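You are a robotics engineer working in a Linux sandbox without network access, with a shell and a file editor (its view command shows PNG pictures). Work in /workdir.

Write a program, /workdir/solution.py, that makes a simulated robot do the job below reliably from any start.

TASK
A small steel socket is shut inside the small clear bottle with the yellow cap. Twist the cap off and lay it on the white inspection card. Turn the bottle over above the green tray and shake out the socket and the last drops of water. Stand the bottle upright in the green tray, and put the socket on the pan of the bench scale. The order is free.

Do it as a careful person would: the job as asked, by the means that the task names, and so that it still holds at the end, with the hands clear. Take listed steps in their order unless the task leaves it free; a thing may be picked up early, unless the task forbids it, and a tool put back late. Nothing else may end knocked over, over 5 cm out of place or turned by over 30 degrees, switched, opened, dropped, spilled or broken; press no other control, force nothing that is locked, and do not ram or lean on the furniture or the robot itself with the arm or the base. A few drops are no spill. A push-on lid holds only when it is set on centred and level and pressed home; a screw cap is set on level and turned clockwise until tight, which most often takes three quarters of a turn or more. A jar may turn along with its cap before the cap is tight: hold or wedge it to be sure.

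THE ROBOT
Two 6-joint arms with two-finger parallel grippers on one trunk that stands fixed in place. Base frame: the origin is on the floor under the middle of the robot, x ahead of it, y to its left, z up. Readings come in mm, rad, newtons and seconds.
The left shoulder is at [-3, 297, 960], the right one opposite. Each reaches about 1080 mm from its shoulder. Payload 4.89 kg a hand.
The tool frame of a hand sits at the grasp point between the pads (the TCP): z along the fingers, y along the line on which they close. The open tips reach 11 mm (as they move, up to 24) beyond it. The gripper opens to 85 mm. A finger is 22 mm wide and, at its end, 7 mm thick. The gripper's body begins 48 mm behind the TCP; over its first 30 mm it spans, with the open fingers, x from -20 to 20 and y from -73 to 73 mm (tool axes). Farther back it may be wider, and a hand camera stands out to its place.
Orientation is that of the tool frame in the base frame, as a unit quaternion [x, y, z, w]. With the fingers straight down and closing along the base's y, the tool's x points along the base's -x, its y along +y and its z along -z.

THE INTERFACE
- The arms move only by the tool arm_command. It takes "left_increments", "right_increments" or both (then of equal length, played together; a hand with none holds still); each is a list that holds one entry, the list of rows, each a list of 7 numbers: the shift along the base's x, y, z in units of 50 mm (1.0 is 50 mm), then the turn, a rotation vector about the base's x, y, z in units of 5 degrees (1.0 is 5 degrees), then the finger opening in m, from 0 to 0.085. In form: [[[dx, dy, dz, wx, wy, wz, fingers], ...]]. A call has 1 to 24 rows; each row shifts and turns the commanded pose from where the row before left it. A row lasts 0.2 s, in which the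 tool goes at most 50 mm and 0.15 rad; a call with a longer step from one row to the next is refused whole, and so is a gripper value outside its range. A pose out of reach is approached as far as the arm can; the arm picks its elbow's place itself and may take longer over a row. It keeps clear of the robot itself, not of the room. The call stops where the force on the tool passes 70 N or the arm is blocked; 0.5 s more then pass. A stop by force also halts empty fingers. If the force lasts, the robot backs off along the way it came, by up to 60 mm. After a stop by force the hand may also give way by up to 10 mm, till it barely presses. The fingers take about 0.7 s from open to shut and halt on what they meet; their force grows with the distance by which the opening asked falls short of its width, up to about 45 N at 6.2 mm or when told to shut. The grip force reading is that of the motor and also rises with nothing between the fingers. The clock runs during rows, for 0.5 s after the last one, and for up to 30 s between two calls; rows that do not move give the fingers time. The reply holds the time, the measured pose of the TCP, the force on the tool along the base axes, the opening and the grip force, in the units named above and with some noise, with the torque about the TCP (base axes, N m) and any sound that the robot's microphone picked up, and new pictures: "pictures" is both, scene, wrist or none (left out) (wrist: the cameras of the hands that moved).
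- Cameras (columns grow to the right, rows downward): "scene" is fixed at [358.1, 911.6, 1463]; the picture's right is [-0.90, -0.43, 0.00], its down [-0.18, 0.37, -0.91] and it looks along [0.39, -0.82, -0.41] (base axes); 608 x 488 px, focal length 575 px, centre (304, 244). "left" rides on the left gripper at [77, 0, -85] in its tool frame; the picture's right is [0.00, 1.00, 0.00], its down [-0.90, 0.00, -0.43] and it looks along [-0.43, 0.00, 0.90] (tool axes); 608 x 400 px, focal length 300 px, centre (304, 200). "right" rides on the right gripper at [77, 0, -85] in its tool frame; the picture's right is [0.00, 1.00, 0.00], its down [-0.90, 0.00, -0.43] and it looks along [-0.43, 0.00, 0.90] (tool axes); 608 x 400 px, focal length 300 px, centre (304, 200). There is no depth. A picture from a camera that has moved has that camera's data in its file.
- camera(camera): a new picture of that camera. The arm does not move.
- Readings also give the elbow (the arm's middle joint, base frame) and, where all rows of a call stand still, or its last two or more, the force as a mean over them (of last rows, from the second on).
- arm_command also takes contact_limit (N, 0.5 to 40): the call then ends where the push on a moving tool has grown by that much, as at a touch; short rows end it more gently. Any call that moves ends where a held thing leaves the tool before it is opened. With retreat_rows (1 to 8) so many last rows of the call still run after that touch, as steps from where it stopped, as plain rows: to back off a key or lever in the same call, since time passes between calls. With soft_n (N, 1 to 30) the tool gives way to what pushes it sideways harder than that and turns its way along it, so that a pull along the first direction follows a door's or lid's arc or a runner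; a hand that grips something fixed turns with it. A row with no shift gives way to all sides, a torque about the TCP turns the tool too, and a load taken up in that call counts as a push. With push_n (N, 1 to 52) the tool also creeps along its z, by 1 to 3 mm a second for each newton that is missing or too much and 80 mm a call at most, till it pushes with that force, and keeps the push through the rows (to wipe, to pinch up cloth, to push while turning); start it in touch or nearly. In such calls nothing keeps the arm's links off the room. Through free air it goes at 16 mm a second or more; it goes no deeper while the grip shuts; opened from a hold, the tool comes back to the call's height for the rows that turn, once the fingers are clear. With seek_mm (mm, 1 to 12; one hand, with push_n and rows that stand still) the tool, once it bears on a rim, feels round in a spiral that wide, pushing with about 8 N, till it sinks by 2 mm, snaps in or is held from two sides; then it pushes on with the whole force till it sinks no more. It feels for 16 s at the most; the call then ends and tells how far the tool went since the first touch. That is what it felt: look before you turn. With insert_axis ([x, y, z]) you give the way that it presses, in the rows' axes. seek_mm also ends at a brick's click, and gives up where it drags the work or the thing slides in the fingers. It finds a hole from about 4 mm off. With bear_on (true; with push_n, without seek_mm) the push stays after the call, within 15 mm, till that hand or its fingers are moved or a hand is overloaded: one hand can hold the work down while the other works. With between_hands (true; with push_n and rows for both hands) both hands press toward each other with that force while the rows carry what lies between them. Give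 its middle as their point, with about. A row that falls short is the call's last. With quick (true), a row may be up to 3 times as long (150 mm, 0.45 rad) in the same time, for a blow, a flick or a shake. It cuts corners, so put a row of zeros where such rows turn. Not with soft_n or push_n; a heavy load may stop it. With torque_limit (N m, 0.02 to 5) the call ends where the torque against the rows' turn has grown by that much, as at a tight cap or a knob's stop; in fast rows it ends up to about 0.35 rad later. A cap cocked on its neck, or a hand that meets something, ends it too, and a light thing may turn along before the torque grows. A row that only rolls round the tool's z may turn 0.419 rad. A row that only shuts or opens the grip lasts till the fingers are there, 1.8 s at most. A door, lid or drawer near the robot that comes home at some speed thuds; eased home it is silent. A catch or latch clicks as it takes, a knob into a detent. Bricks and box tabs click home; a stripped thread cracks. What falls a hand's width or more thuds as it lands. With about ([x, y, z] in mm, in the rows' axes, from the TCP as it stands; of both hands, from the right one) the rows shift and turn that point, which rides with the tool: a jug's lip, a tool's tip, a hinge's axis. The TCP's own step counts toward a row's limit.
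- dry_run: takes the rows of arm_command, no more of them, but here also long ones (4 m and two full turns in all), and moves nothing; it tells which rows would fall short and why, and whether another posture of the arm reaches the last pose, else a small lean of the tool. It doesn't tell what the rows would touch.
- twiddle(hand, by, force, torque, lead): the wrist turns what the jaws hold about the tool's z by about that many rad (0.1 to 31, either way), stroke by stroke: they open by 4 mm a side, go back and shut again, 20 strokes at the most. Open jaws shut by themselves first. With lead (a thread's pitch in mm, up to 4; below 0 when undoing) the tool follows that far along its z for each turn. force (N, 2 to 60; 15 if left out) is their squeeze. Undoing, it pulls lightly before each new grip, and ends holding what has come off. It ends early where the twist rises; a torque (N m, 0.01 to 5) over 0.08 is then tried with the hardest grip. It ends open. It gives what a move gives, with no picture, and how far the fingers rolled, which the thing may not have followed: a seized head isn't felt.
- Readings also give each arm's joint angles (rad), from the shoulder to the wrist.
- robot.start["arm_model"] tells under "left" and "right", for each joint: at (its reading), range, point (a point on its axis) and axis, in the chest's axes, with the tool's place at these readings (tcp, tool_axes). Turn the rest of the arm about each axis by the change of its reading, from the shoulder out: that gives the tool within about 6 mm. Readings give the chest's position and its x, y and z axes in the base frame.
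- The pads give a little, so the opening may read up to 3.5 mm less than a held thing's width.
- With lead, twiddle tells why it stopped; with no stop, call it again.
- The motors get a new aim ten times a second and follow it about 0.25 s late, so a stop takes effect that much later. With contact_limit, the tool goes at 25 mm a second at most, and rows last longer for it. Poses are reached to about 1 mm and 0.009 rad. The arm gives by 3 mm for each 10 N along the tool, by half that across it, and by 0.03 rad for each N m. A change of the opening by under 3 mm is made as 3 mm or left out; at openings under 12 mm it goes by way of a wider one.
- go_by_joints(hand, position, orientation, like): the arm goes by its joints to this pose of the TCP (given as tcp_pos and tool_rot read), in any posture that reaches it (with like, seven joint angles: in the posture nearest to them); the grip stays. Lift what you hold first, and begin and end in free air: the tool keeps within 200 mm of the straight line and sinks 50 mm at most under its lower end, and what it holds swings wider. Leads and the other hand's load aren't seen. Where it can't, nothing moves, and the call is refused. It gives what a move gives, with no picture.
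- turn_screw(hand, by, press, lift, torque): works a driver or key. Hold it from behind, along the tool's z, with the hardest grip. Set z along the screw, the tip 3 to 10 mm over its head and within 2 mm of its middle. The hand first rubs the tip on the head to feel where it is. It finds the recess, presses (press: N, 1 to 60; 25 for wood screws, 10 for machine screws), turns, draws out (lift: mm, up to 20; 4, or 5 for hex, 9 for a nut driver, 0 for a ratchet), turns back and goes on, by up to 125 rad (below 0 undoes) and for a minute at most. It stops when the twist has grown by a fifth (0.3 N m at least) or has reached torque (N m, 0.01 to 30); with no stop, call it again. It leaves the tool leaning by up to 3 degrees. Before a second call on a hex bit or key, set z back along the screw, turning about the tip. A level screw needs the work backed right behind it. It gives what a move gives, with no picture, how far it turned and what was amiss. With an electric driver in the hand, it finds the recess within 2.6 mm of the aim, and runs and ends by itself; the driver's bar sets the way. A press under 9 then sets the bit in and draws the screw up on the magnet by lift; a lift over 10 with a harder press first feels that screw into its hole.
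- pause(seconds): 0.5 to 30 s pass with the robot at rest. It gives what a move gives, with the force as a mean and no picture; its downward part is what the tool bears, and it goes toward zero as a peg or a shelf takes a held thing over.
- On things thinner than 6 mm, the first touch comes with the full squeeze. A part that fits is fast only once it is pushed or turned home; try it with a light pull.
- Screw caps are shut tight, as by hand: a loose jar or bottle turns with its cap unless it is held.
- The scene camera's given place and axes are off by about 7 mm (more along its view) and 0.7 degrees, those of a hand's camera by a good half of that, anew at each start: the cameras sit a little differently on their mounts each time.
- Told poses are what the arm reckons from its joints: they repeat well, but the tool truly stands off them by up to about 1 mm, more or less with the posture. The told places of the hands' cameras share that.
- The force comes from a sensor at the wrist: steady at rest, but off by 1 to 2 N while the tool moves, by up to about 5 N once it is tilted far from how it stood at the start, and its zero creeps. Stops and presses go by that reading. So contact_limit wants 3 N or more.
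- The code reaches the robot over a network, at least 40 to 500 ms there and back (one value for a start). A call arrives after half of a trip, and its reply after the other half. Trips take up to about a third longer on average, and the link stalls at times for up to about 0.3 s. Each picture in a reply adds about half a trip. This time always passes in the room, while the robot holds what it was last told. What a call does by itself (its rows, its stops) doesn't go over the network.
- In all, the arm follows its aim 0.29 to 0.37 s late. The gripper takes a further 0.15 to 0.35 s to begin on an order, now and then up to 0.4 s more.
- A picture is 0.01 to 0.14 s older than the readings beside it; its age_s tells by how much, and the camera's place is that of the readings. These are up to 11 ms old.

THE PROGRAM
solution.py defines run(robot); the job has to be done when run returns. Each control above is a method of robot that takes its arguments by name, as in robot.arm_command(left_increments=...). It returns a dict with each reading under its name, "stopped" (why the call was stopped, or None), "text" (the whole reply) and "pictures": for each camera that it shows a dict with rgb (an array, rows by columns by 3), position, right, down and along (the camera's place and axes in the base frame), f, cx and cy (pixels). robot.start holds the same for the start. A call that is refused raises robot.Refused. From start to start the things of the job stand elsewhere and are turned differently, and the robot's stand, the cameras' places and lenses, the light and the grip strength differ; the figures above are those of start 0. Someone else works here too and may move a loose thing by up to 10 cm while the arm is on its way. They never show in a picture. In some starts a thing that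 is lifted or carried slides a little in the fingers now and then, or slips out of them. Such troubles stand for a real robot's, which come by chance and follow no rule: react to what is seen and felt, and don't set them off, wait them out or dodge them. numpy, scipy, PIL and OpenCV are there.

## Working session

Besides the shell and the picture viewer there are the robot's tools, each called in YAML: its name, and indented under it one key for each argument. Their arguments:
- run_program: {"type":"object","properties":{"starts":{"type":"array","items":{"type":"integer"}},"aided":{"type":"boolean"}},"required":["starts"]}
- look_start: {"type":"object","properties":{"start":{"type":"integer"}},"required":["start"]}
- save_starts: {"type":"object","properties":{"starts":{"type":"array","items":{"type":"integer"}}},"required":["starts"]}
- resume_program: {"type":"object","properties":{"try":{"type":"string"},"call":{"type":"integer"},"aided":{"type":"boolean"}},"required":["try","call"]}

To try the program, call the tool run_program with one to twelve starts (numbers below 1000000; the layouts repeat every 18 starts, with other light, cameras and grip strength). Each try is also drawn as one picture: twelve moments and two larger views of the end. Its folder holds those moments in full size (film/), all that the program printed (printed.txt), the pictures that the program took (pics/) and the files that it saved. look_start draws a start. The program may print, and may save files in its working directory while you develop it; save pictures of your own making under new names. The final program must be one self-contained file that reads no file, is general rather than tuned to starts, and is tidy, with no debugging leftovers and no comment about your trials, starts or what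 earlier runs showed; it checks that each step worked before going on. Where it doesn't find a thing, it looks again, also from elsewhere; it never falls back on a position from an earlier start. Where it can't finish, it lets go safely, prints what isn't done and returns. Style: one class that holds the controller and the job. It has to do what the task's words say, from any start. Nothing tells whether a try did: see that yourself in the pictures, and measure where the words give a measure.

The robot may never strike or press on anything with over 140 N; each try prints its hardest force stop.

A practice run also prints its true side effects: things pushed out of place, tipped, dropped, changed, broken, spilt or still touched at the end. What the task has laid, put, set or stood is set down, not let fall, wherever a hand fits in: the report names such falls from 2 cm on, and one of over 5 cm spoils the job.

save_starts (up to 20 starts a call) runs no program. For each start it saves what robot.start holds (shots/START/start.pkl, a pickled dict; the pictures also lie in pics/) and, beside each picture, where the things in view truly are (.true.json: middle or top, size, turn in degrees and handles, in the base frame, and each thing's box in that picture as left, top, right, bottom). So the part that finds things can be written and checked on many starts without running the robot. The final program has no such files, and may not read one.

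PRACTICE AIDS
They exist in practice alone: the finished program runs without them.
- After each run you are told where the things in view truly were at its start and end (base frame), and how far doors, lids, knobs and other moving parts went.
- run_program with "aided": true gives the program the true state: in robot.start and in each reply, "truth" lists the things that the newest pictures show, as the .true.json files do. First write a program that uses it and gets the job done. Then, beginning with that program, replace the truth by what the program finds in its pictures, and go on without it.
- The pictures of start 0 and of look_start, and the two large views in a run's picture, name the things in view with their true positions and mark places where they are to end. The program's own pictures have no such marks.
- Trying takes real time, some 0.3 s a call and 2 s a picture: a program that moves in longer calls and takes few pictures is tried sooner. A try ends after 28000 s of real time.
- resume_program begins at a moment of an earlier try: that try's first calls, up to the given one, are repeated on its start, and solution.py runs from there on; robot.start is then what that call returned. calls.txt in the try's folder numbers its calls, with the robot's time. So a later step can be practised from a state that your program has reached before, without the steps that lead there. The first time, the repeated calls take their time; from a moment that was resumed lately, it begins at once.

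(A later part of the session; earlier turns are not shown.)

run_program:
  starts: [28,29,30,31,32,33,34,35,36,37]
  aided: true

```text
start 28: the program ran to its end; ended at 270 s after 124 calls; force stops 0; side effects: none; picture: runs/024_start28/film.png
truly, at the start (base frame, mm): water bottle middle [720.0, -370.0, 986.0], turned 0.0 degrees; card top [665.0, -224.0, 882.0], turned -31.0 degrees; green finished parts tray middle [718.0, 269.0, 896.0], turned 0.0 degrees; green finished parts tray inside top [718.0, 269.0, 884.0], turned 0.0 degrees; 10 mm socket middle [720.0, -370.0, 898.0], turned 0.0 degrees; bench scale pan top [738.0, 40.0, 898.0], turned -90.0 degrees; bench scale tare button middle [634.0, -15.0, 899.0], slid to -0.0 (shut 0.0, open 2.0); bench scale middle [720.0, 40.0, 889.0], turned -90.0 degrees
truly, at the end (base frame, mm): water bottle middle [709.0, 221.0, 990.0], turned 49.0 degrees; card top [665.0, -224.0, 882.0], turned -31.0 degrees; green finished parts tray middle [718.0, 269.0, 896.0], turned 0.0 degrees; green finished parts tray inside top [718.0, 269.0, 884.0], turned 0.0 degrees; bench scale pan top [738.0, 40.0, 898.0], turned -90.0 degrees; lid middle [709.0, 221.0, 1097.0], turned 9.0 degrees; bench scale middle [720.0, 40.0, 889.0], turned -90.0 degrees; bench scale tare button middle [634.0, -15.0, 899.0], slid to -0.0 (shut 0.0, open 2.0); turned blank middle [670.0, 560.0, 926.0], turned 0.0 degrees; ink pad middle [888.0, -55.0, 888.0], turned 0.0 degrees; turned blank middle [870.0, 560.0, 926.0], turned 0.0 degrees; blue blank tray middle [770.0, 620.0, 896.0], turned 0.0 degrees
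truly, parts that move: bench scale tare button slides from 0 (shut) to 2 (open) mm: -0 at the start, -0 to -0 on the way, -0 at the end
DROP at [ 721.1 -369.9 1132.3]
Trying to twist the cap off: lost (injected)
Trying to lay the cap on the card: the cap isn't to be had
Trying to lay the cap on the card: the cap isn't to be had
Trying to lay the cap on the card: the cap isn't to be had
Trying to lay the cap on the card: the cap isn't to be had
Not done: lay the cap on the card; shake the socket and the water out over the tray; stand the bottle in the tray; put the socket on the scale; see that all is still in its place

start 29: the program ran to its end; ended at 218 s after 128 calls; force stops 0; side effects: none; picture: runs/024_start29/film.png
truly, at the start (base frame, mm): water bottle middle [770.0, -370.0, 986.0], turned 0.0 degrees; card top [662.0, -382.0, 882.0], turned 3.0 degrees; green finished parts tray middle [780.0, 300.0, 896.0], turned -170.0 degrees; green finished parts tray inside top [780.0, 300.0, 884.0], turned -170.0 degrees; 10 mm socket middle [770.0, -370.0, 898.0], turned 0.0 degrees; bench scale pan top [788.0, 40.0, 898.0], turned -90.0 degrees
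truly, at the end (base frame, mm): water bottle middle [782.0, 258.0, 990.0], turned 56.0 degrees; card top [662.0, -382.0, 882.0], turned 3.0 degrees; green finished parts tray middle [780.0, 300.0, 896.0], turned -170.0 degrees; green finished parts tray inside top [780.0, 300.0, 884.0], turned -170.0 degrees; bench scale pan top [788.0, 40.0, 898.0], turned -90.0 degrees; lid middle [782.0, 258.0, 1097.0], turned -102.0 degrees; bench scale middle [770.0, 40.0, 889.0], turned -90.0 degrees; bench scale tare button middle [684.0, -15.0, 899.0], slid to -0.0 (shut 0.0, open 2.0); turned blank middle [720.0, 560.0, 926.0], turned 0.0 degrees; turned blank middle [920.0, 560.0, 926.0], turned 0.0 degrees; blue blank tray middle [820.0, 620.0, 896.0], turned 0.0 degrees; ink pad middle [938.0, -55.0, 888.0], turned 0.0 degrees; inspection card middle [662.0, -382.0, 881.0], turned -83.0 degrees; turned blank middle [720.0, 675.0, 926.0], turned 0.0 degrees
truly, parts that move: bench scale tare button slides from 0 (shut) to 2 (open) mm: -0 at the start, -0 to -0 on the way, -0 at the end
DROP at [ 742.6 -339.6 1181.8]
Trying to twist the cap off: lost (injected)
Trying to lay the cap on the card: the cap isn't to be had
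Trying to lay the cap on the card: the cap isn't to be had
Trying to lay the cap on the card: the cap isn't to be had
Trying to lay the cap on the card: the cap isn't to be had
Not done: lay the cap on the card; shake the socket and the water out over the tray; stand the bottle in the tray; put the socket on the scale; see that all is still in its place

start 30: the program ran to its end; ended at 376 s after 241 calls; force stops 0; side effects: none; picture: runs/024_start30/film.png
truly, at the start (base frame, mm): water bottle middle [720.0, -370.0, 986.0], turned 0.0 degrees; card top [743.0, -142.0, 882.0], turned -53.0 degrees; green finished parts tray middle [712.0, 317.0, 896.0], turned 13.0 degrees; green finished parts tray inside top [712.0, 317.0, 884.0], turned 13.0 degrees; 10 mm socket middle [720.0, -370.0, 898.0], turned 0.0 degrees; bench scale pan top [738.0, 40.0, 898.0], turned -90.0 degrees; bench scale tare button middle [634.0, -15.0, 899.0], slid to -0.0 (shut 0.0, open 2.0); bench scale middle [720.0, 40.0, 889.0], turned -90.0 degrees
truly, at the end (base frame, mm): water bottle middle [620.0, 231.0, 990.0], turned 57.0 degrees; card top [743.0, -142.0, 882.0], turned -53.0 degrees; green finished parts tray middle [712.0, 317.0, 896.0], turned 13.0 degrees; green finished parts tray inside top [712.0, 317.0, 884.0], turned 13.0 degrees; 10 mm socket middle [731.0, 40.0, 912.0], turned -16.0 degrees; bench scale pan top [738.0, 40.0, 898.0], turned -90.0 degrees; lid middle [742.0, -142.0, 889.0], turned -171.0 degrees; inspection card middle [743.0, -142.0, 881.0], turned -139.0 degrees; rubber stamp middle [860.0, -180.0, 919.0], turned -80.0 degrees; bench scale tare button middle [634.0, -15.0, 899.0], slid to -0.0 (shut 0.0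, open 2.0); ink pad middle [888.0, -55.0, 888.0], turned 0.0 degrees; bench scale middle [720.0, 40.0, 889.0], turned -90.0 degrees; marker pen middle [980.0, -200.0, 889.0], turned 20.0 degrees; inspection card middle [1000.0, -20.0, 881.0], turned -97.0 degrees; marker pen middle [1060.0, -240.0, 889.0], turned 50.0 degrees; turned blank middle [670.0, 560.0, 926.0], turned 0.0 degrees
truly, parts that move: bench scale tare button slides from 0 (shut) to 2 (open) mm: -0 at the start, -0 to -0 on the way, -0 at the end; left workbench drawer slides from 0 (shut) to 385 (open) mm: 0 at the start, 0 to 0 on the way, 0 at the end
DROP at [ 733.9 -230.  1122. ]
Trying to lay the cap on the card: lost (injected)
The job is done.

start 31: the program ran to its end; ended at 650 s after 388 calls; force stops 0; side effects: none; picture: runs/024_start31/film.png
truly, at the start (base frame, mm): water bottle middle [720.0, -370.0, 986.0], turned 0.0 degrees; card top [722.0, -177.0, 882.0], turned 18.0 degrees; green finished parts tray middle [819.0, 320.0, 896.0], turned -2.0 degrees; green finished parts tray inside top [819.0, 320.0, 884.0], turned -2.0 degrees; 10 mm socket middle [720.0, -370.0, 898.0], turned 0.0 degrees; bench scale pan top [738.0, 40.0, 898.0], turned -90.0 degrees; lid middle [720.0, -370.0, 1090.0], turned 0.0 degrees
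truly, at the end (base frame, mm): water bottle middle [937.0, 380.0, 990.0], turned 44.0 degrees; card top [722.0, -177.0, 882.0], turned 18.0 degrees; green finished parts tray middle [819.0, 320.0, 896.0], turned -2.0 degrees; green finished parts tray inside top [819.0, 320.0, 884.0], turned -2.0 degrees; 10 mm socket middle [739.0, 39.0, 912.0], turned -56.0 degrees; bench scale pan top [738.0, 40.0, 898.0], turned -90.0 degrees; lid middle [722.0, -177.0, 889.0], turned -180.0 degrees; inspection card middle [722.0, -177.0, 881.0], turned -68.0 degrees; rubber stamp middle [860.0, -180.0, 919.0], turned -80.0 degrees; bench scale tare button middle [634.0, -15.0, 899.0], slid to -0.0 (shut 0.0, open 2.0); ink pad middle [888.0, -55.0, 888.0], turned 0.0 degrees; turned blank middle [870.0, 560.0, 926.0], turned 0.0 degrees; bench scale middle [720.0, 40.0, 889.0], turned -90.0 degrees; turned blank middle [670.0, 560.0, 926.0], turned 0.0 degrees; marker pen middle [980.0, -200.0, 889.0], turned 20.0 degrees; second socket switch middle [1186.0, 285.0, 1147.0], turned to 7.0 degrees (shut -7.0, open 7.0)
truly, parts that move: bench scale tare button slides from 0 (shut) to 2 (open) mm: -0 at the start, -0 to -0 on the way, -0 at the end; second socket switch turns from -7 (shut) to 7 (open) degrees: 7 at the start, 7 to 7 on the way, 7 at the end; socket switch turns from -7 (shut) to 7 (open) degrees: -7 at the start, -7 to -7 on the way, -7 at the end
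DROP at [ 722.3 -175.8  972.3]
Trying to lay the cap on the card: lost (injected)
The job is done.

start 32: the program ran to its end; ended at 455 s after 271 calls; force stops 0; side effects: none; picture: runs/024_start32/film.png
truly, at the start (base frame, mm): water bottle middle [720.0, -320.0, 986.0], turned 0.0 degrees; card top [691.0, -99.0, 882.0], turned 71.0 degrees; green finished parts tray middle [807.0, 348.0, 896.0], turned -178.0 degrees; green finished parts tray inside top [807.0, 348.0, 884.0], turned -178.0 degrees; 10 mm socket middle [720.0, -320.0, 898.0], turned 0.0 degrees; bench scale pan top [738.0, 90.0, 898.0], turned -90.0 degrees; lid middle [720.0, -320.0, 1090.0], turned 0.0 degrees; inspection card middle [691.0, -99.0, 881.0], turned -15.0 degrees; bench scale tare button middle [634.0, 35.0, 899.0], slid to -0.0 (shut 0.0, open 2.0)
truly, at the end (base frame, mm): water bottle middle [705.0, 281.0, 990.0], turned 49.0 degrees; card top [691.0, -99.0, 882.0], turned 71.0 degrees; green finished parts tray middle [807.0, 348.0, 896.0], turned -178.0 degrees; green finished parts tray inside top [807.0, 348.0, 884.0], turned -178.0 degrees; 10 mm socket middle [822.0, 211.0, 894.0], turned 23.0 degrees; bench scale pan top [738.0, 90.0, 898.0], turned -90.0 degrees; turned blank middle [670.0, 610.0, 926.0], turned 0.0 degrees; turned blank middle [670.0, 725.0, 926.0], turned 0.0 degrees
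truly, parts that move: bench scale tare button slides from 0 (shut) to 2 (open) mm: -0 at the start, -0 to -0 on the way, -0 at the end; second socket switch turns from -7 (shut) to 7 (open) degrees: 7 at the start, 7 to 7 on the way, 7 at the end; socket switch turns from -7 (shut) to 7 (open) degrees: -7 at the start, -7 to -7 on the way, -7 at the end
DROP at [834.  221.2 956.1]
Trying to put the socket on the scale: lost (injected)
Trying to put the socket on the scale: the socket isn't to be had
Trying to put the socket on the scale: there's no room for the fingers
Trying to put the socket on the scale: the socket isn't to be had
Not done: put the socket on the scale; see that all is still in its place

start 33: the program ran to its end; ended at 415 s after 244 calls; force stops 0; side effects: none; picture: runs/024_start33/film.png
truly, at the start (base frame, mm): water bottle middle [720.0, -320.0, 986.0], turned 0.0 degrees; card top [710.0, -197.0, 882.0], turned 75.0 degrees; green finished parts tray middle [738.0, 368.0, 896.0], turned 1.0 degrees; green finished parts tray inside top [738.0, 368.0, 884.0], turned 1.0 degrees; 10 mm socket middle [720.0, -320.0, 898.0], turned 0.0 degrees; bench scale pan top [738.0, 90.0, 898.0], turned -90.0 degrees; lid middle [720.0, -320.0, 1090.0], turned 0.0 degrees
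truly, at the end (base frame, mm): water bottle middle [854.0, 311.0, 990.0], turned 49.0 degrees; card top [710.0, -197.0, 882.0], turned 75.0 degrees; green finished parts tray middle [738.0, 368.0, 896.0], turned 1.0 degrees; green finished parts tray inside top [738.0, 368.0, 884.0], turned 1.0 degrees; 10 mm socket middle [743.0, 90.0, 906.0], turned 180.0 degrees; bench scale pan top [738.0, 90.0, 898.0], turned -90.0 degrees; lid middle [709.0, -197.0, 889.0], turned 179.0 degrees; inspection card middle [710.0, -197.0, 881.0], turned -11.0 degrees; rubber stamp middle [860.0, -130.0, 919.0], turned -80.0 degrees; bench scale tare button middle [634.0, 35.0, 899.0], slid to -0.0 (shut 0.0, open 2.0); ink pad middle [888.0, -5.0, 888.0], turned 0.0 degrees; bench scale middle [720.0, 90.0, 889.0], turned -90.0 degrees; marker pen middle [980.0, -150.0, 889.0], turned 20.0 degrees; second socket switch middle [1186.0, 335.0, 1147.0], turned to 7.0 degrees (shut -7.0, open 7.0); socket switch middle [1186.0, 365.0, 1147.0], turned to -7.0 degrees (shut -7.0, open 7.0); data sheet middle [1120.0, 190.0, 985.0], its own corners [[1084.0, 263.0, 888.0], [1085.0, 117.0, 888.0], [1156.0, 117.0, 1081.0], [1156.0, 263.0, 1081.0]], 38% lying open
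truly, parts that move: bench scale tare button slides from 0 (shut) to 2 (open) mm: -0 at the start, -0 to -0 on the way, -0 at the end; socket switch turns from -7 (shut) to 7 (open) degrees: -7 at the start, -7 to -7 on the way, -7 at the end; second socket switch turns from -7 (shut) to 7 (open) degrees: 7 at the start, 7 to 7 on the way, 7 at the end
DROP at [723.5 179.9 955.9]
Trying to put the socket on the scale: lost (injected)
The job is done.

start 34: the program ran to its end; ended at 380 s after 239 calls; force stops 0; side effects: none; picture: runs/024_start34/film.png
truly, at the start (base frame, mm): water bottle middle [770.0, -370.0, 986.0], turned 0.0 degrees; card top [776.0, -255.0, 882.0], turned -81.0 degrees; green finished parts tray middle [820.0, 320.0, 896.0], turned 0.0 degrees; green finished parts tray inside top [820.0, 320.0, 884.0], turned 0.0 degrees; 10 mm socket middle [770.0, -370.0, 898.0], turned 0.0 degrees; bench scale pan top [788.0, 40.0, 898.0], turned -90.0 degrees
truly, at the end (base frame, mm): water bottle middle [717.0, 252.0, 990.0], turned 47.0 degrees; card top [776.0, -255.0, 882.0], turned -81.0 degrees; green finished parts tray middle [820.0, 320.0, 896.0], turned 0.0 degrees; green finished parts tray inside top [820.0, 320.0, 884.0], turned 0.0 degrees; 10 mm socket middle [794.0, 39.0, 906.0], turned -90.0 degrees; bench scale pan top [788.0, 40.0, 898.0], turned -90.0 degrees; lid middle [774.0, -255.0, 889.0], turned 180.0 degrees; inspection card middle [776.0, -255.0, 881.0], turned -167.0 degrees; rubber stamp middle [910.0, -180.0, 919.0], turned -80.0 degrees; bench scale tare button middle [684.0, -15.0, 899.0], slid to -0.0 (shut 0.0, open 2.0); ink pad middle [938.0, -55.0, 888.0], turned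 0.0 degrees; marker pen middle [1030.0, -200.0, 889.0], turned 20.0 degrees; bench scale middle [770.0, 40.0, 889.0], turned -90.0 degrees; turned blank middle [720.0, 560.0, 926.0], turned 0.0 degrees; marker pen middle [1110.0, -240.0, 889.0], turned 50.0 degrees
truly, parts that move: bench scale tare button slides from 0 (shut) to 2 (open) mm: -0 at the start, -0 to -0 on the way, -0 at the end; socket switch turns from -7 (shut) to 7 (open) degrees: -7 at the start, -7 to -7 on the way, -7 at the end; second socket switch turns from -7 (shut) to 7 (open) degrees: 7 at the start, 7 to 7 on the way, 7 at the end
DROP at [ 748.9   39.1 1023.6]
Trying to put the socket on the scale: lost (injected)
The job is done.

start 35: the program ran to its end; ended at 590 s after 379 calls; force stops 0; side effects: none; picture: runs/024_start35/film.png
truly, at the start (base frame, mm): water bottle middle [720.0, -370.0, 986.0], turned 0.0 degrees; card top [597.0, -224.0, 882.0], turned 3.0 degrees; green finished parts tray middle [818.0, 309.0, 896.0], turned -172.0 degrees; green finished parts tray inside top [818.0, 309.0, 884.0], turned -172.0 degrees; 10 mm socket middle [720.0, -370.0, 898.0], turned 0.0 degrees; bench scale pan top [738.0, 40.0, 898.0], turned -90.0 degrees; lid middle [720.0, -370.0, 1090.0], turned 0.0 degrees; bench scale tare button middle [634.0, -15.0, 899.0], slid to -0.0 (shut 0.0, open 2.0); inspection card middle [597.0, -224.0, 881.0], turned -83.0 degrees
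truly, at the end (base frame, mm): water bottle middle [930.0, 396.0, 990.0], turned 56.0 degrees; card top [597.0, -224.0, 882.0], turned 3.0 degrees; green finished parts tray middle [818.0, 309.0, 896.0], turned -172.0 degrees; green finished parts tray inside top [818.0, 309.0, 884.0], turned -172.0 degrees; 10 mm socket middle [889.0, 365.0, 892.0], turned 40.0 degrees; bench scale pan top [738.0, 40.0, 898.0], turned -90.0 degrees; bench scale middle [720.0, 40.0, 889.0], turned -90.0 degrees; second socket switch middle [1186.0, 285.0, 1147.0], turned to 7.0 degrees (shut -7.0, open 7.0); data sheet middle [1120.0, 140.0, 985.0], its own corners [[1084.0, 213.0, 888.0], [1085.0, 67.0, 888.0], [1156.0, 67.0, 1081.0], [1156.0, 213.0, 1081.0]], 38% lying open; socket switch middle [1186.0, 315.0, 1147.0], turned to -7.0 degrees (shut -7.0, open 7.0); turned blank middle [870.0, 560.0, 926.0], turned 0.0 degrees; lid middle [597.0, -224.0, 889.0], turned 180.0 degrees; turned blank middle [670.0, 560.0, 926.0], turned 0.0 degrees; data sheet stand middle [1120.0, 140.0, 971.0], turned -90.0 degrees; inspection card middle [597.0, -224.0, 881.0], turned -83.0 degrees; bench scale tare button middle [634.0, -15.0, 899.0], slid to -0.0 (shut 0.0, open 2.0)
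truly, parts that move: bench scale tare button slides from 0 (shut) to 2 (open) mm: -0 at the start, -0 to -0 on the way, -0 at the end; second socket switch turns from -7 (shut) to 7 (open) degrees: 7 at the start, 7 to 7 on the way, 7 at the end; socket switch turns from -7 (shut) to 7 (open) degrees: -7 at the start, -7 to -7 on the way, -7 at the end
The job is done.
foot [889. 365. 892.] [80.2 43.1] 40.0 bottle 49.290101586046035
Trying to weigh: the socket isn't to be had
Trying to weigh: the socket isn't to be had
  -> False [889. 365. 892.] 106 [818.0, 309.0, 896.0]
setup far the socket isn't to be had
far [889. 365. 892.] [70.2 45.7] 40.0 bottle 49.290101586046035
Trying to weigh: the socket isn't to be had
Trying to weigh: the socket isn't to be had
  -> False [889. 365. 892.] 92 [818.0, 309.0, 896.0]

start 36: the program ran to its end; ended at 818 s after 431 calls; force stops 0; side effects: none; picture: runs/024_start36/film.png
truly, at the start (base frame, mm): water bottle middle [720.0, -370.0, 986.0], turned 0.0 degrees; card top [748.0, -140.0, 882.0], turned -83.0 degrees; green finished parts tray middle [770.0, 320.0, 896.0], turned 0.0 degrees; green finished parts tray inside top [770.0, 320.0, 884.0], turned 0.0 degrees; 10 mm socket middle [720.0, -370.0, 898.0], turned 0.0 degrees; bench scale pan top [738.0, 40.0, 898.0], turned -90.0 degrees; lid middle [720.0, -370.0, 1090.0], turned 0.0 degrees; bench scale tare button middle [634.0, -15.0, 899.0], slid to -0.0 (shut 0.0, open 2.0)
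truly, at the end (base frame, mm): water bottle middle [661.0, 255.0, 990.0], turned 48.0 degrees; card top [748.0, -140.0, 882.0], turned -83.0 degrees; green finished parts tray middle [770.0, 320.0, 896.0], turned 0.0 degrees; green finished parts tray inside top [770.0, 320.0, 884.0], turned 0.0 degrees; 10 mm socket middle [742.0, 40.0, 906.0], turned -26.0 degrees; bench scale pan top [738.0, 40.0, 898.0], turned -90.0 degrees; bench scale middle [720.0, 40.0, 889.0], turned -90.0 degrees; bench scale tare button middle [634.0, -15.0, 899.0], slid to -0.0 (shut 0.0, open 2.0); lid middle [748.0, -140.0, 889.0], turned 180.0 degrees; inspection card middle [748.0, -140.0, 881.0], turned -169.0 degrees; ink pad middle [888.0, -55.0, 888.0], turned 0.0 degrees; rubber stamp middle [860.0, -180.0, 919.0], turned -80.0 degrees; inspection card middle [1000.0, -20.0, 881.0], turned -97.0 degrees; marker pen middle [980.0, -200.0, 889.0], turned 20.0 degrees; data sheet middle [1120.0, 140.0, 985.0], its own corners [[1084.0, 213.0, 888.0], [1085.0, 67.0, 888.0], [1156.0, 67.0, 1081.0], [1156.0, 213.0, 1081.0]], 38% lying open; data sheet stand middle [1120.0, 140.0, 971.0], turned -90.0 degrees
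truly, parts that move: bench scale tare button slides from 0 (shut) to 2 (open) mm: -0 at the start, -0 to -0 on the way, -0 at the end; second socket switch turns from -7 (shut) to 7 (open) degrees: 7 at the start, 7 to 7 on the way, 7 at the end; socket switch turns from -7 (shut) to 7 (open) degrees: -7 at the start, -7 to -7 on the way, -7 at the end
The job is done.
setup bench2 the left hand stopped: it fell short of its aim
bench2 [653. -61. 888.] [-115.2 -381.8] 61.0 bottle 315.2669651802871
Trying to weigh: the socket isn't to be had
Trying to weigh: the socket isn't to be had
  -> False [653. -61. 888.] 182 [770.0, 320.0, 896.0]
setup bench3 there's no room for the fingers
bench3 [653. -61. 888.] [-119.7 -378.7] 61.0 bottle 315.2669651802871
Trying to weigh: the socket isn't to be had
  -> True [742.  40. 906.] 173 [770.0, 320.0, 896.0]

start 37: the program ran to its end; ended at 366 s after 226 calls; force stops 0; side effects: bottle tipped; bottle is still touched; picture: runs/024_start37/film.png
truly, at the start (base frame, mm): water bottle middle [720.0, -370.0, 986.0], turned 0.0 degrees; card top [737.0, -244.0, 882.0], turned -55.0 degrees; green finished parts tray middle [798.0, 296.0, 896.0], turned 168.0 degrees; green finished parts tray inside top [798.0, 296.0, 884.0], turned 168.0 degrees; 10 mm socket middle [720.0, -370.0, 898.0], turned 0.0 degrees; bench scale pan top [738.0, 40.0, 898.0], turned -90.0 degrees; bench scale tare button middle [634.0, -15.0, 899.0], slid to -0.0 (shut 0.0, open 2.0); bench scale middle [720.0, 40.0, 889.0], turned -90.0 degrees
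truly, at the end (base frame, mm): water bottle middle [611.0, 287.0, 979.0], turned 49.0 degrees; card top [737.0, -244.0, 882.0], turned -55.0 degrees; green finished parts tray middle [803.0, 300.0, 896.0], turned 168.0 degrees; green finished parts tray inside top [803.0, 300.0, 884.0], turned 168.0 degrees; 10 mm socket middle [802.0, 380.0, 892.0], turned -84.0 degrees; bench scale pan top [738.0, 40.0, 898.0], turned -90.0 degrees; bench scale middle [720.0, 40.0, 889.0], turned -90.0 degrees; bench scale tare button middle [634.0, -15.0, 899.0], slid to -0.0 (shut 0.0, open 2.0); ink pad middle [888.0, -55.0, 888.0], turned 0.0 degrees; blue blank tray middle [770.0, 620.0, 896.0], turned 0.0 degrees; rubber stamp middle [860.0, -180.0, 919.0], turned -80.0 degrees; turned blank middle [870.0, 560.0, 926.0], turned 0.0 degrees; turned blank middle [670.0, 675.0, 926.0], turned 0.0 degrees; lid middle [737.0, -243.0, 889.0], turned 180.0 degrees; inspection card middle [737.0, -244.0, 881.0], turned -141.0 degrees; inspection card middle [1000.0, -20.0, 881.0], turned -97.0 degrees
truly, parts that move: bench scale tare button slides from 0 (shut) to 2 (open) mm: -0 at the start, -0 to -0 on the way, -0 at the end; socket switch turns from -7 (shut) to 7 (open) degrees: -7 at the start, -7 to -7 on the way, -7 at the end; second socket switch turns from -7 (shut) to 7 (open) degrees: 7 at the start, 7 to 7 on the way, 7 at the end
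DROP at [ 751.   155.6 1006.5]
Trying to stand the bottle in the tray: the bottle's foot isn't on the tray's floor
Trying to stand the bottle in the tray: the bottle's foot isn't on the tray's floor
Trying to stand the bottle in the tray: the bottle's foot isn't on the tray's floor
Trying to stand the bottle in the tray: the bottle's foot isn't on the tray's floor
Not done: stand the bottle in the tray; put the socket on the scale; see that all is still in its place
```

```bash
cd /workdir && cat dev/p1_vision.py
```

```text
"""Get a steel socket out of a capped bottle and onto a bench scale.

The right hand works the cap from above while the left hand holds the bottle from the side.
The left hand then empties the bottle over the tray, stands it there and takes the socket
to the scale.  Lengths are in mm, angles in rad, and places in the robot's base frame.
"""
import cv2
import numpy as np
from scipy.optimize import least_squares
from scipy.spatial.transform import Rotation

LEFT, RIGHT = "left", "right"
UP = np.array([0.0, 0.0, 1.0])

# The things of the job.
BOTTLE_HEIGHT, BOTTLE_RADIUS, CAPPED_HEIGHT = 213.0, 32.0, 216.0
LABEL_TOP, LABEL_WIDTH, RING_HEIGHT = 111.0, 47.0, 200.0
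WAIST = 105.0               # where the bottle is held, above its foot
CAP_HEIGHT, CAP_RADIUS = 13.0, 15.0
CARD_SIZE, CARD_HEIGHT = (127.0, 76.0), 2.0
TRAY_SIZE, TRAY_HEIGHT, TRAY_FLOOR, TRAY_WALL = (340.0, 250.0), 32.0, 4.0, 5.0
SCALE_SIZE, SCALE_HEIGHT = (220.0, 170.0), 18.0
PAN_SIZE, PAN_OFFSET = (170.0, 170.0), 18.0     # the scale's top beyond its display
SOCKET_LENGTH, SOCKET_RADIUS = 28.0, 8.5
WOOD = np.array([1.15, 1.0, 0.80])              # the bench top's hue through a true camera

# The hand, in its tool frame.
CAMERA_PLACE = np.array([76.8, 0.0, -84.7])
CAMERA_AXES = np.array([[0.0, 1.0, 0.0], [-0.9027, 0.0, -0.4302], [-0.4302, 0.0, 0.9027]])
FULL_OPENING = 85.0
TIP_REACH = 24.0            # of nearly shut fingers, beyond the TCP
FINGER_WIDTH, FINGER_THICKNESS = 22.0, 12.0
HAND_PARTS = (([0, 0, 0], 12), ([0, 45, -55], 25), ([0, -45, -55], 25),     # as balls
              ([0, 0, -85], 50), ([70, 0, -85], 35))
ARM_LENGTH, WRIST_LENGTH, WRIST_OFFSETS = 800.0, 242.0, (100.0, 133.0)


# ---------------------------------------------------------------------------- geometry

def heading(yaw):
    return np.array([np.cos(yaw), np.sin(yaw), 0.0])


def at_height(point, z):
    return np.array([point[0], point[1], z], float)


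def apart(a, b):
    """Level distance between two points."""
    return float(np.hypot(a[0] - b[0], a[1] - b[1]))


def from_above(yaw=0.0, lean=0.0):
    """Fingers down, leaning towards yaw; the camera sits behind them and looks that way too."""
    return Rotation.from_euler("ZY", [yaw, -lean]).as_matrix() @ np.diag([-1.0, 1.0, -1.0])


def from_side(yaw=0.0, roll=0.0):
    """Fingers level along yaw, with the camera on top until the hand is rolled."""
    level = np.column_stack([UP, heading(yaw - np.pi / 2), heading(yaw)])
    return level @ Rotation.from_rotvec(roll * UP).as_matrix()


def bearing(vector):
    return np.arctan2(vector[1], vector[0])


def wrapped(angle, period=2 * np.pi):
    return (angle + period / 2) % period - period / 2


def in_frame(frame, points):
    """Level coordinates of points in the frame (middle, yaw) of a thing."""
    middle, yaw = frame
    return (np.asarray(points) - middle) @ np.column_stack([heading(yaw), heading(yaw + np.pi / 2)])


def from_frame(frame, coordinates):
    """The points with these level coordinates in the frame (middle, yaw) of a thing."""
    middle, yaw = frame
    return middle + np.asarray(coordinates) @ np.array([heading(yaw), heading(yaw + np.pi / 2)])


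def covers(frame, size, points, margin=0.0):
    """Whether a rectangle of this size, grown by the margin, covers each of the points."""
    return (np.abs(in_frame(frame, points)) < np.array(size) / 2 + margin).all(-1)


def grid(*axes):
    return np.stack(np.meshgrid(*axes, indexing="ij"), -1).reshape(-1, len(axes))


def steps(span, step):
    return step * np.arange(-round(span / step), round(span / step) + 1)


# ---------------------------------------------------------------------------- pictures
# A view is a camera's picture as the robot gives it, with "axes" (right, down, along)
# and "clear", the mask of the pixels that the robot itself doesn't cover.

def project(view, points):
    local = (np.asarray(points) - view["position"]) @ view["axes"].T
    scale = view["f"] / np.maximum(local[..., 2:], 1.0)
    return local[..., :2] * scale + [view["cx"] - 0.5, view["cy"] - 0.5]


def ray(view, pixels):
    """Directions through the pixels, one unit long along the camera's axis."""
    offset = (np.asarray(pixels, float) + 0.5 - [view["cx"], view["cy"]]) / view["f"]
    return offset @ view["axes"][:2] + view["axes"][2]


def on_level(view, pixels, z):
    rays = ray(view, pixels)
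    return view["position"] + rays * (z - view["position"][2]) / np.minimum(rays[..., 2:], -1e-3)


def along_sight(view, point, z):
    """The point moved along the camera's line of sight to this height."""
    return on_level(view, project(view, point), z)


def sample(image, pixels):
    """Values of a one-channel image at the pixels; NaN outside it."""
    flat = pixels.reshape(len(pixels), -1, 2).astype(np.float32)
    values = cv2.remap(image, flat, None, cv2.INTER_LINEAR, borderValue=np.nan)
    return values.reshape(pixels.shape[:-1])


def white_balance(picture):
    """The gains that give the bench top, the commonest bright hue in view, its true colour."""
    rgb = cv2.blur(picture["rgb"], (5, 5)).reshape(-1, 3) + 1.0
    gains = np.log(WOOD * rgb[:, 1:2] / rgb)[:, ::2]
    usable = (rgb[:, 1] > 100) & (rgb.max(1) < 250) & (np.abs(gains.sum(1)) < 0.25)
    counts, red, blue = np.histogram2d(*gains.T, bins=81, range=[[-0.4, 0.4]] * 2,
                                       weights=usable * rgb[:, 1] ** 2)
    row, column = np.unravel_index(cv2.GaussianBlur(counts, (0, 0), 3).argmax(), counts.shape)
    return np.exp([red[row], 0, blue[column]])


def channels(view, blur=0.7):
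    return cv2.split(cv2.GaussianBlur(view["rgb"].astype(np.float32), (0, 0), blur))


def yellowness(view):
    r, g, b = channels(view)
    return (1.5 * g - 0.5 * r - b) / (r + 10) * (r > 0.93 * g) * (r > 60)


def greenness(view):
    r, g, b = channels(view)
    return (g - np.maximum(r, b)) / (g + 20)


def paleness(view):
    """Near 1 for white and for steel, about 0.65 for wood, 0 for dark things."""
    rgb = np.array(channels(view))
    return rgb.min(0) / (rgb.max(0) + 1) * np.clip((rgb.max(0) - 70) / 50, 0, 1)


def hide_hand(view, opening, holding):
    """Take the camera's own fingers, and what they hold, out of the clear mask."""
    cover = np.zeros(view["clear"].shape, np.uint8)
    tip, gap = TIP_REACH + 2 - 13 * (opening / FULL_OPENING) ** 2, opening / 2
    inner, front = (0.0, 20.0) if holding else (gap - 2, 13.0)
    finger = [[front, inner, tip], [13, gap + 10, tip], [-13, inner, tip],
              [13, gap + 17, tip - 45], [-13, inner, tip - 45]]
    links = [[15, inner, tip - 40], [16, gap + 22, tip - 38], [-15, inner - 4, tip - 40],
             [22, 0.4 * gap + 56, -45], [22, 0.4 * gap + 56, -70], [-22, 0.4 * gap, -48]]
    for corners in (finger, links):
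        for side in (-1, 1):
            points = view["tcp"] + np.multiply(corners, [1, side, 1]) @ view["tool"].T
            cv2.fillConvexPoly(cover, cv2.convexHull(project(view, points).astype(np.int32)), 1)
    view["clear"] &= cover == 0


def hide_rod(view, start, end, radius):
    """Take a round bar between two points out of the clear mask."""
    turn = np.linspace(0, 2 * np.pi, 12, endpoint=False)[:, None]
    axis = (end - start) / np.linalg.norm(end - start)
    across = np.linalg.svd(axis[None])[2][1:]
    ring = 1.04 * radius * (np.cos(turn) * across[0] + np.sin(turn) * across[1])
    points = np.vstack([start + ring, end + ring])
    points = points[(points - view["position"]) @ view["axes"][2] > 20]
    if len(points) > 2:
        cover = np.zeros(view["clear"].shape, np.uint8)
        cv2.fillConvexPoly(cover, cv2.convexHull(project(view, points).astype(np.int32)), 1)
        view["clear"] &= cover == 0


def mount_error(pictures):
    """How far a hand camera sits off its told place, from the outline of the open fingertips."""
    light = np.max([picture["rgb"].max(2) for picture in pictures], 0).astype(np.float32)
    light = np.minimum(cv2.GaussianBlur(light, (0, 0), 0.6), 130)
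    lens = dict(pictures[0], position=CAMERA_PLACE, axes=CAMERA_AXES)
    share = np.linspace(0.15, 0.85, 10)[:, None]
    points, outward = [], []
    for side in (-1, 1):
        y = side * FULL_OPENING / 2
        for ends in ([[9.5, y + side, 9], [9.5, y + 6 * side, 9]], [[9.5, y, 9], [-7, y, 9]],
                     [[-9.5, y, 5], [-9.5, y, -20]]):
            ends = np.array(ends)
            first, last = project(lens, ends)
            normal = (last - first)[::-1] * [1, -1] / np.linalg.norm(last - first)
            points.append(ends[0] + share * (ends[1] - ends[0]))
            outward.append(normal * np.sign(normal @ (first - project(lens, [0, y + 3 * side, 0]))))
    points, outward = np.array(points), np.array(outward)[:, None]
    error = np.zeros(3)
    for span, step, gap in ((15, 1.5, 3.5), (2, 0.5, 1.5), (0.6, 0.15, 1.1)):
        trials = error + grid(*[steps(span, step)] * 3)
        pixels = project(lens, points - trials[:, None, None])
        contrast = sample(light, pixels + gap * outward) - sample(light, pixels - gap * outward)
        error = trials[np.nan_to_num(contrast).mean((1, 2)).argmax()]
    return error


def find_caps(view):
    """Middles of the tops of all level yellow caps in view, the best match first.

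    The distance follows from the cap's size in the picture.
    """
    yellow = yellowness(view)
    plain = np.median(yellow[view["clear"]])
    mask = cv2.morphologyEx((yellow > plain + 0.135).astype(np.uint8), cv2.MORPH_OPEN,
                            np.ones((2, 2), np.uint8), anchor=(0, 0))
    mask = np.roll(mask, (1, 1), (0, 1))
    turn = np.linspace(0, 2 * np.pi, 48, endpoint=False)
    normals = np.column_stack([np.cos(turn), np.sin(turn)])
    rim = np.column_stack([CAP_RADIUS * normals, np.full(48, -1.5)])
    inside = cv2.erode(view["clear"].astype(np.uint8), np.ones((3, 3), np.uint8), borderValue=0)
    found = []
    for contour in cv2.findContours(mask, cv2.RETR_EXTERNAL, cv2.CHAIN_APPROX_NONE)[0]:
        hull, edge = cv2.convexHull(contour), contour[:, 0]
        if cv2.contourArea(hull) < 120 or inside[edge[:, 1], edge[:, 0]].mean() < 0.9:
            continue
        blob = cv2.fillConvexPoly(np.zeros_like(mask), hull, 1) > 0
        if np.percentile(yellow[blob], 85) < plain + 0.19:
            continue
        extent = (edge @ normals.T).max(0)
        width = (extent[:24] + extent[24:]).min()
        guess = view["position"] + ray(view, edge.mean(0)) * 2 * CAP_RADIUS * view["f"] / width
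        downward = project(view, guess - UP) - project(view, guess)
        downward = normals @ downward / np.linalg.norm(downward)

        def misfit(place):
            outline = project(view, place + np.vstack([rim, rim - (CAP_HEIGHT + 1) * UP]))
            return (outline @ normals.T).max(0) - extent

        # The top's outline tells most, but where glare washes it out the skirt's has to do.
        for half, rest, doubt in ((downward < 0.15, 0.15, 0.0), (downward > -0.15, 0.01, 0.03)):
            place = least_squares(lambda p: misfit(p)[half], guess).x
            flaw = np.sqrt(np.mean(misfit(place) ** 2 * np.where(half, 1.0, rest))) / width
            if flaw < 0.05:
                found.append((flaw + doubt, place))
                break
    return [place for _, place in sorted(found, key=lambda entry: entry[0])]


def find_rectangle(view, feature, contrast, size, skirt, frame, span):
    """Best fit (score, frame) of a level rectangle that outdoes its surround in a feature.

    It is looked for within `span` of the given frame.  With a span of 0 the frame is only
    adjusted, to whichever sides are in view.  A score of 1 means a step of at least
    `contrast` all round.  Sides that face the camera are looked for `skirt` lower down.
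    """
    feature = np.where(view["clear"], feature(view), np.nan).astype(np.float32)
    normals = np.repeat([[1.0, 0], [0, 1], [-1, 0], [0, -1]], 10, 0)
    outline = (normals + np.tile(np.linspace(-0.85, 0.85, 10), 4)[:, None] * normals[:, ::-1])
    outline *= np.array(size) / 2
    middle, top, yaw = frame[0][:2], frame[0][2], frame[1]
    stages = [(span, 8, 90, 4.5, 8), (10, 2, 5, 1.25, 4), (3, 0.75, 1.5, 0.5, 2)]
    for reach, step, sweep, turn, gap in stages if span else stages[1:]:
        places = middle + grid(steps(reach, step), steps(reach, step))
        yaws = yaw + np.radians(steps(sweep, turn))
        scores = np.empty((len(yaws), len(places)))
        for row, trial in enumerate(yaws):
            spin = Rotation.from_rotvec(trial * UP).as_matrix()[:2, :2]
            edge, out = places[:, None] + outline @ spin.T, normals @ spin.T
            facing = ((view["position"][:2] - edge) * out).sum(-1, keepdims=True) > 0
            inner, outer = (sample(feature, project(view, np.concatenate(
                [edge + shift * out, top - skirt * facing], -1))) for shift in (-gap, gap))
            evidence = np.tanh(2 * (inner - outer) / contrast)
            seen = np.isfinite(evidence).sum(1)
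            scores[row] = np.nansum(evidence, 1) / (0.6 * seen + 0.4 * len(outline))
        if step == 2:
            score = scores.max()
        if not span:
            scores -= 0.004 * np.linalg.norm(places - middle, axis=1) + np.abs(yaws - yaw)[:, None]
        best = scores >= scores.max() - 0.02 if step < 8 else scores.argmax() == np.arange(scores.size)
        rows, columns = np.nonzero(best.reshape(scores.shape))
        middle, yaw = places[columns].mean(0), yaws[rows].mean()
    return score, (at_height(middle, top), wrapped(yaw, np.pi))


def disc(size):
    return cv2.getStructuringElement(cv2.MORPH_ELLIPSE, (int(size) | 1,) * 2)


def sighting(view, blob, level, height):
    """A patch this high above a level, as (place on the level, yaw, length, width)."""
    points = on_level(view, np.argwhere(blob)[:, ::-1], level + height)[:, :2]
    spread, axes = np.linalg.eigh(np.cov(points.T))
    width, length = np.sqrt(12 * np.maximum(spread, 0))
    return at_height(points.mean(0), level), np.arctan2(axes[1, 1], axes[0, 1]), length, width


def patches(view, mask, level):
    """The socket-sized patches of a mask, as (sighting, pixels, surrounding pixels)."""
    count, labels, stats, _ = cv2.connectedComponentsWithStats(mask)
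    for label in range(1, count):
        if 15 <= stats[label, cv2.CC_STAT_AREA] <= 6000:
            hull = cv2.convexHull(cv2.findNonZero((labels == label).astype(np.uint8)))
            blob = cv2.fillConvexPoly(np.zeros_like(mask), hull, 1)
            seen = sighting(view, blob, level, SOCKET_RADIUS + 2)
            if 12 < seen[2] < 50 and 8.5 < seen[3] < 28 and view["clear"][blob > 0].mean() > 0.7:
                yield seen, blob > 0, cv2.dilate(blob, disc(9)) > blob


def within_rim(view, tray):
    """The mask of the pixels that look into the tray."""
    pixels = np.indices(view["clear"].shape)[::-1].transpose(1, 2, 0)
    return covers(tray, TRAY_SIZE, on_level(view, pixels, tray[0][2]), -TRAY_WALL)


def find_steel_on_green(view, level, region=True):
    """Sightings of patches that aren't green but are ringed by green, the best match first."""
    r, g, _ = channels(view, 0.6)
    green = greenness(view) > 0.06
    mask = cv2.morphologyEx((region & (g < 1.08 * r + 4)).astype(np.uint8), cv2.MORPH_CLOSE, disc(3))
    found = []
    for seen, blob, surround in patches(view, mask, level):
        tint = np.mean((g - r)[blob])
        if green[surround].mean() > 0.5 and tint < 12:
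            flaw = abs(np.log(seen[2] * seen[3] / 400)) + max(0, tint + 5) / 10
            # A socket that stands on end mirrors the green with all but its top.
            found.append((flaw, seen if seen[2] > 22 else sighting(view, blob, level, SOCKET_LENGTH)))
    return [seen for _, seen in sorted(found, key=lambda entry: entry[0])]


def find_steel_on_pale(view, level):
    """Sightings of patches that are darker than the wood or metal round them, but glint."""
    r, g, b = channels(view, 0.6)
    light = np.log((r + g + b) / 3 + 20)
    per_mm = view["f"] / (view["position"][2] - level)
    mask = cv2.morphologyEx(light, cv2.MORPH_BLACKHAT, disc(22 * per_mm)) > 0.25
    mask = (mask & (greenness(view) < 0.06)).astype(np.uint8)
    mask = cv2.morphologyEx(cv2.morphologyEx(mask, cv2.MORPH_CLOSE, disc(8 * per_mm)),
                            cv2.MORPH_OPEN, disc(2 * per_mm))
    found = []
    for seen, blob, surround in patches(view, mask, level):
        core = cv2.erode(blob.astype(np.uint8), disc(5 * per_mm)) > 0
        if core.any() and seen[3] > 11 and np.mean((g - b)[core]) < 60:
            plain = np.percentile(light[surround], 70)
            if np.percentile(light[blob], 10) < plain - 0.35 < np.percentile(light[core], 90):
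                found.append(seen)
    return found


def find_bottle(view, waist, tool, spans, tilt=0.0):
    """Best fit (score, foot, axis) of the bottle nearby, from its label's lines and its ring.

    The bottle runs along the tool's x, give or take `tilt` about the tool's y.  It is looked
    for within `spans` (along itself, the tool's y and the tool's z) of the given waist.
    """
    light = np.log(channels(view)[0] + 15)
    lines = np.tanh(cv2.morphologyEx(light, cv2.MORPH_BLACKHAT, np.ones((17, 1), np.uint8)) / 0.35)
    wide_lines = cv2.blur(cv2.dilate(lines, np.ones((7, 3), np.uint8)), (3, 5))
    yellow = cv2.morphologyEx(yellowness(view), cv2.MORPH_TOPHAT, np.ones((61, 1), np.uint8))
    yellow = np.tanh(np.maximum(yellow - 0.08, 0) / 0.15)
    all_round = np.linspace(0, 2 * np.pi, 32, endpoint=False)
    front, flanks = np.linspace(np.pi, 2 * np.pi, 12), np.array([-0.4, 0, np.pi, np.pi + 0.4])

    def pose(trials):
        cos, sin = np.cos(trials[..., 3:]), np.sin(trials[..., 3:])
        axis, depth = cos * tool[:, 0] + sin * tool[:, 2], cos * tool[:, 2] - sin * tool[:, 0]
        return waist + trials[..., 1:3] @ tool.T[1:] + (trials[..., :1] - WAIST) * axis, axis, depth

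    def scores(trials, dark):
        foot, axis, depth = pose(trials[:, None])

        def arc(image, turn, height, radius, unseen):
            spokes = np.cos(turn)[:, None] * tool[:, 1] + np.sin(turn)[:, None] * depth
            pixels = project(view, foot + height * axis + radius * spokes)
            return np.nan_to_num(sample(image, pixels), nan=unseen).mean(1)

        label = (arc(dark, all_round, LABEL_TOP, BOTTLE_RADIUS, 0.25)
                 - 0.6 * arc(lines, all_round, LABEL_TOP - 3.5, BOTTLE_RADIUS, 0.2)
                 + 0.3 * arc(dark, all_round, LABEL_TOP - LABEL_WIDTH, BOTTLE_RADIUS, 0.25))
        ring = (arc(yellow, front, RING_HEIGHT, CAP_RADIUS - 0.5, 0.1)
                + 0.3 * arc(yellow, front - np.pi, RING_HEIGHT, CAP_RADIUS - 0.5, 0.1)
                - arc(yellow, flanks, RING_HEIGHT, CAP_RADIUS + 1.5, 0.0))
        strays = np.maximum(np.abs(trials[:, :3]) - spans, 0).sum(1)
        return label + 0.6 * ring - 0.35 * np.abs(trials[:, 3]) - 0.05 * strays

    trials = grid(steps(spans[0], 2), steps(spans[1], 3), steps(spans[2], 3), steps(tilt, 0.06))
    fits = []
    for trial in trials[np.argsort(-scores(trials, wide_lines))[:30]]:
        for size in (1.5, 0.75, 0.75):
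            near = trial + grid(*[steps(size, size)] * 3, steps(min(tilt, size / 40), size / 40))
            values = scores(near, lines)
            trial = near[values.argmax()]
        fits.append((values.max(), *pose(trial)[:2]))
    return max(fits, key=lambda fit: fit[0])
```

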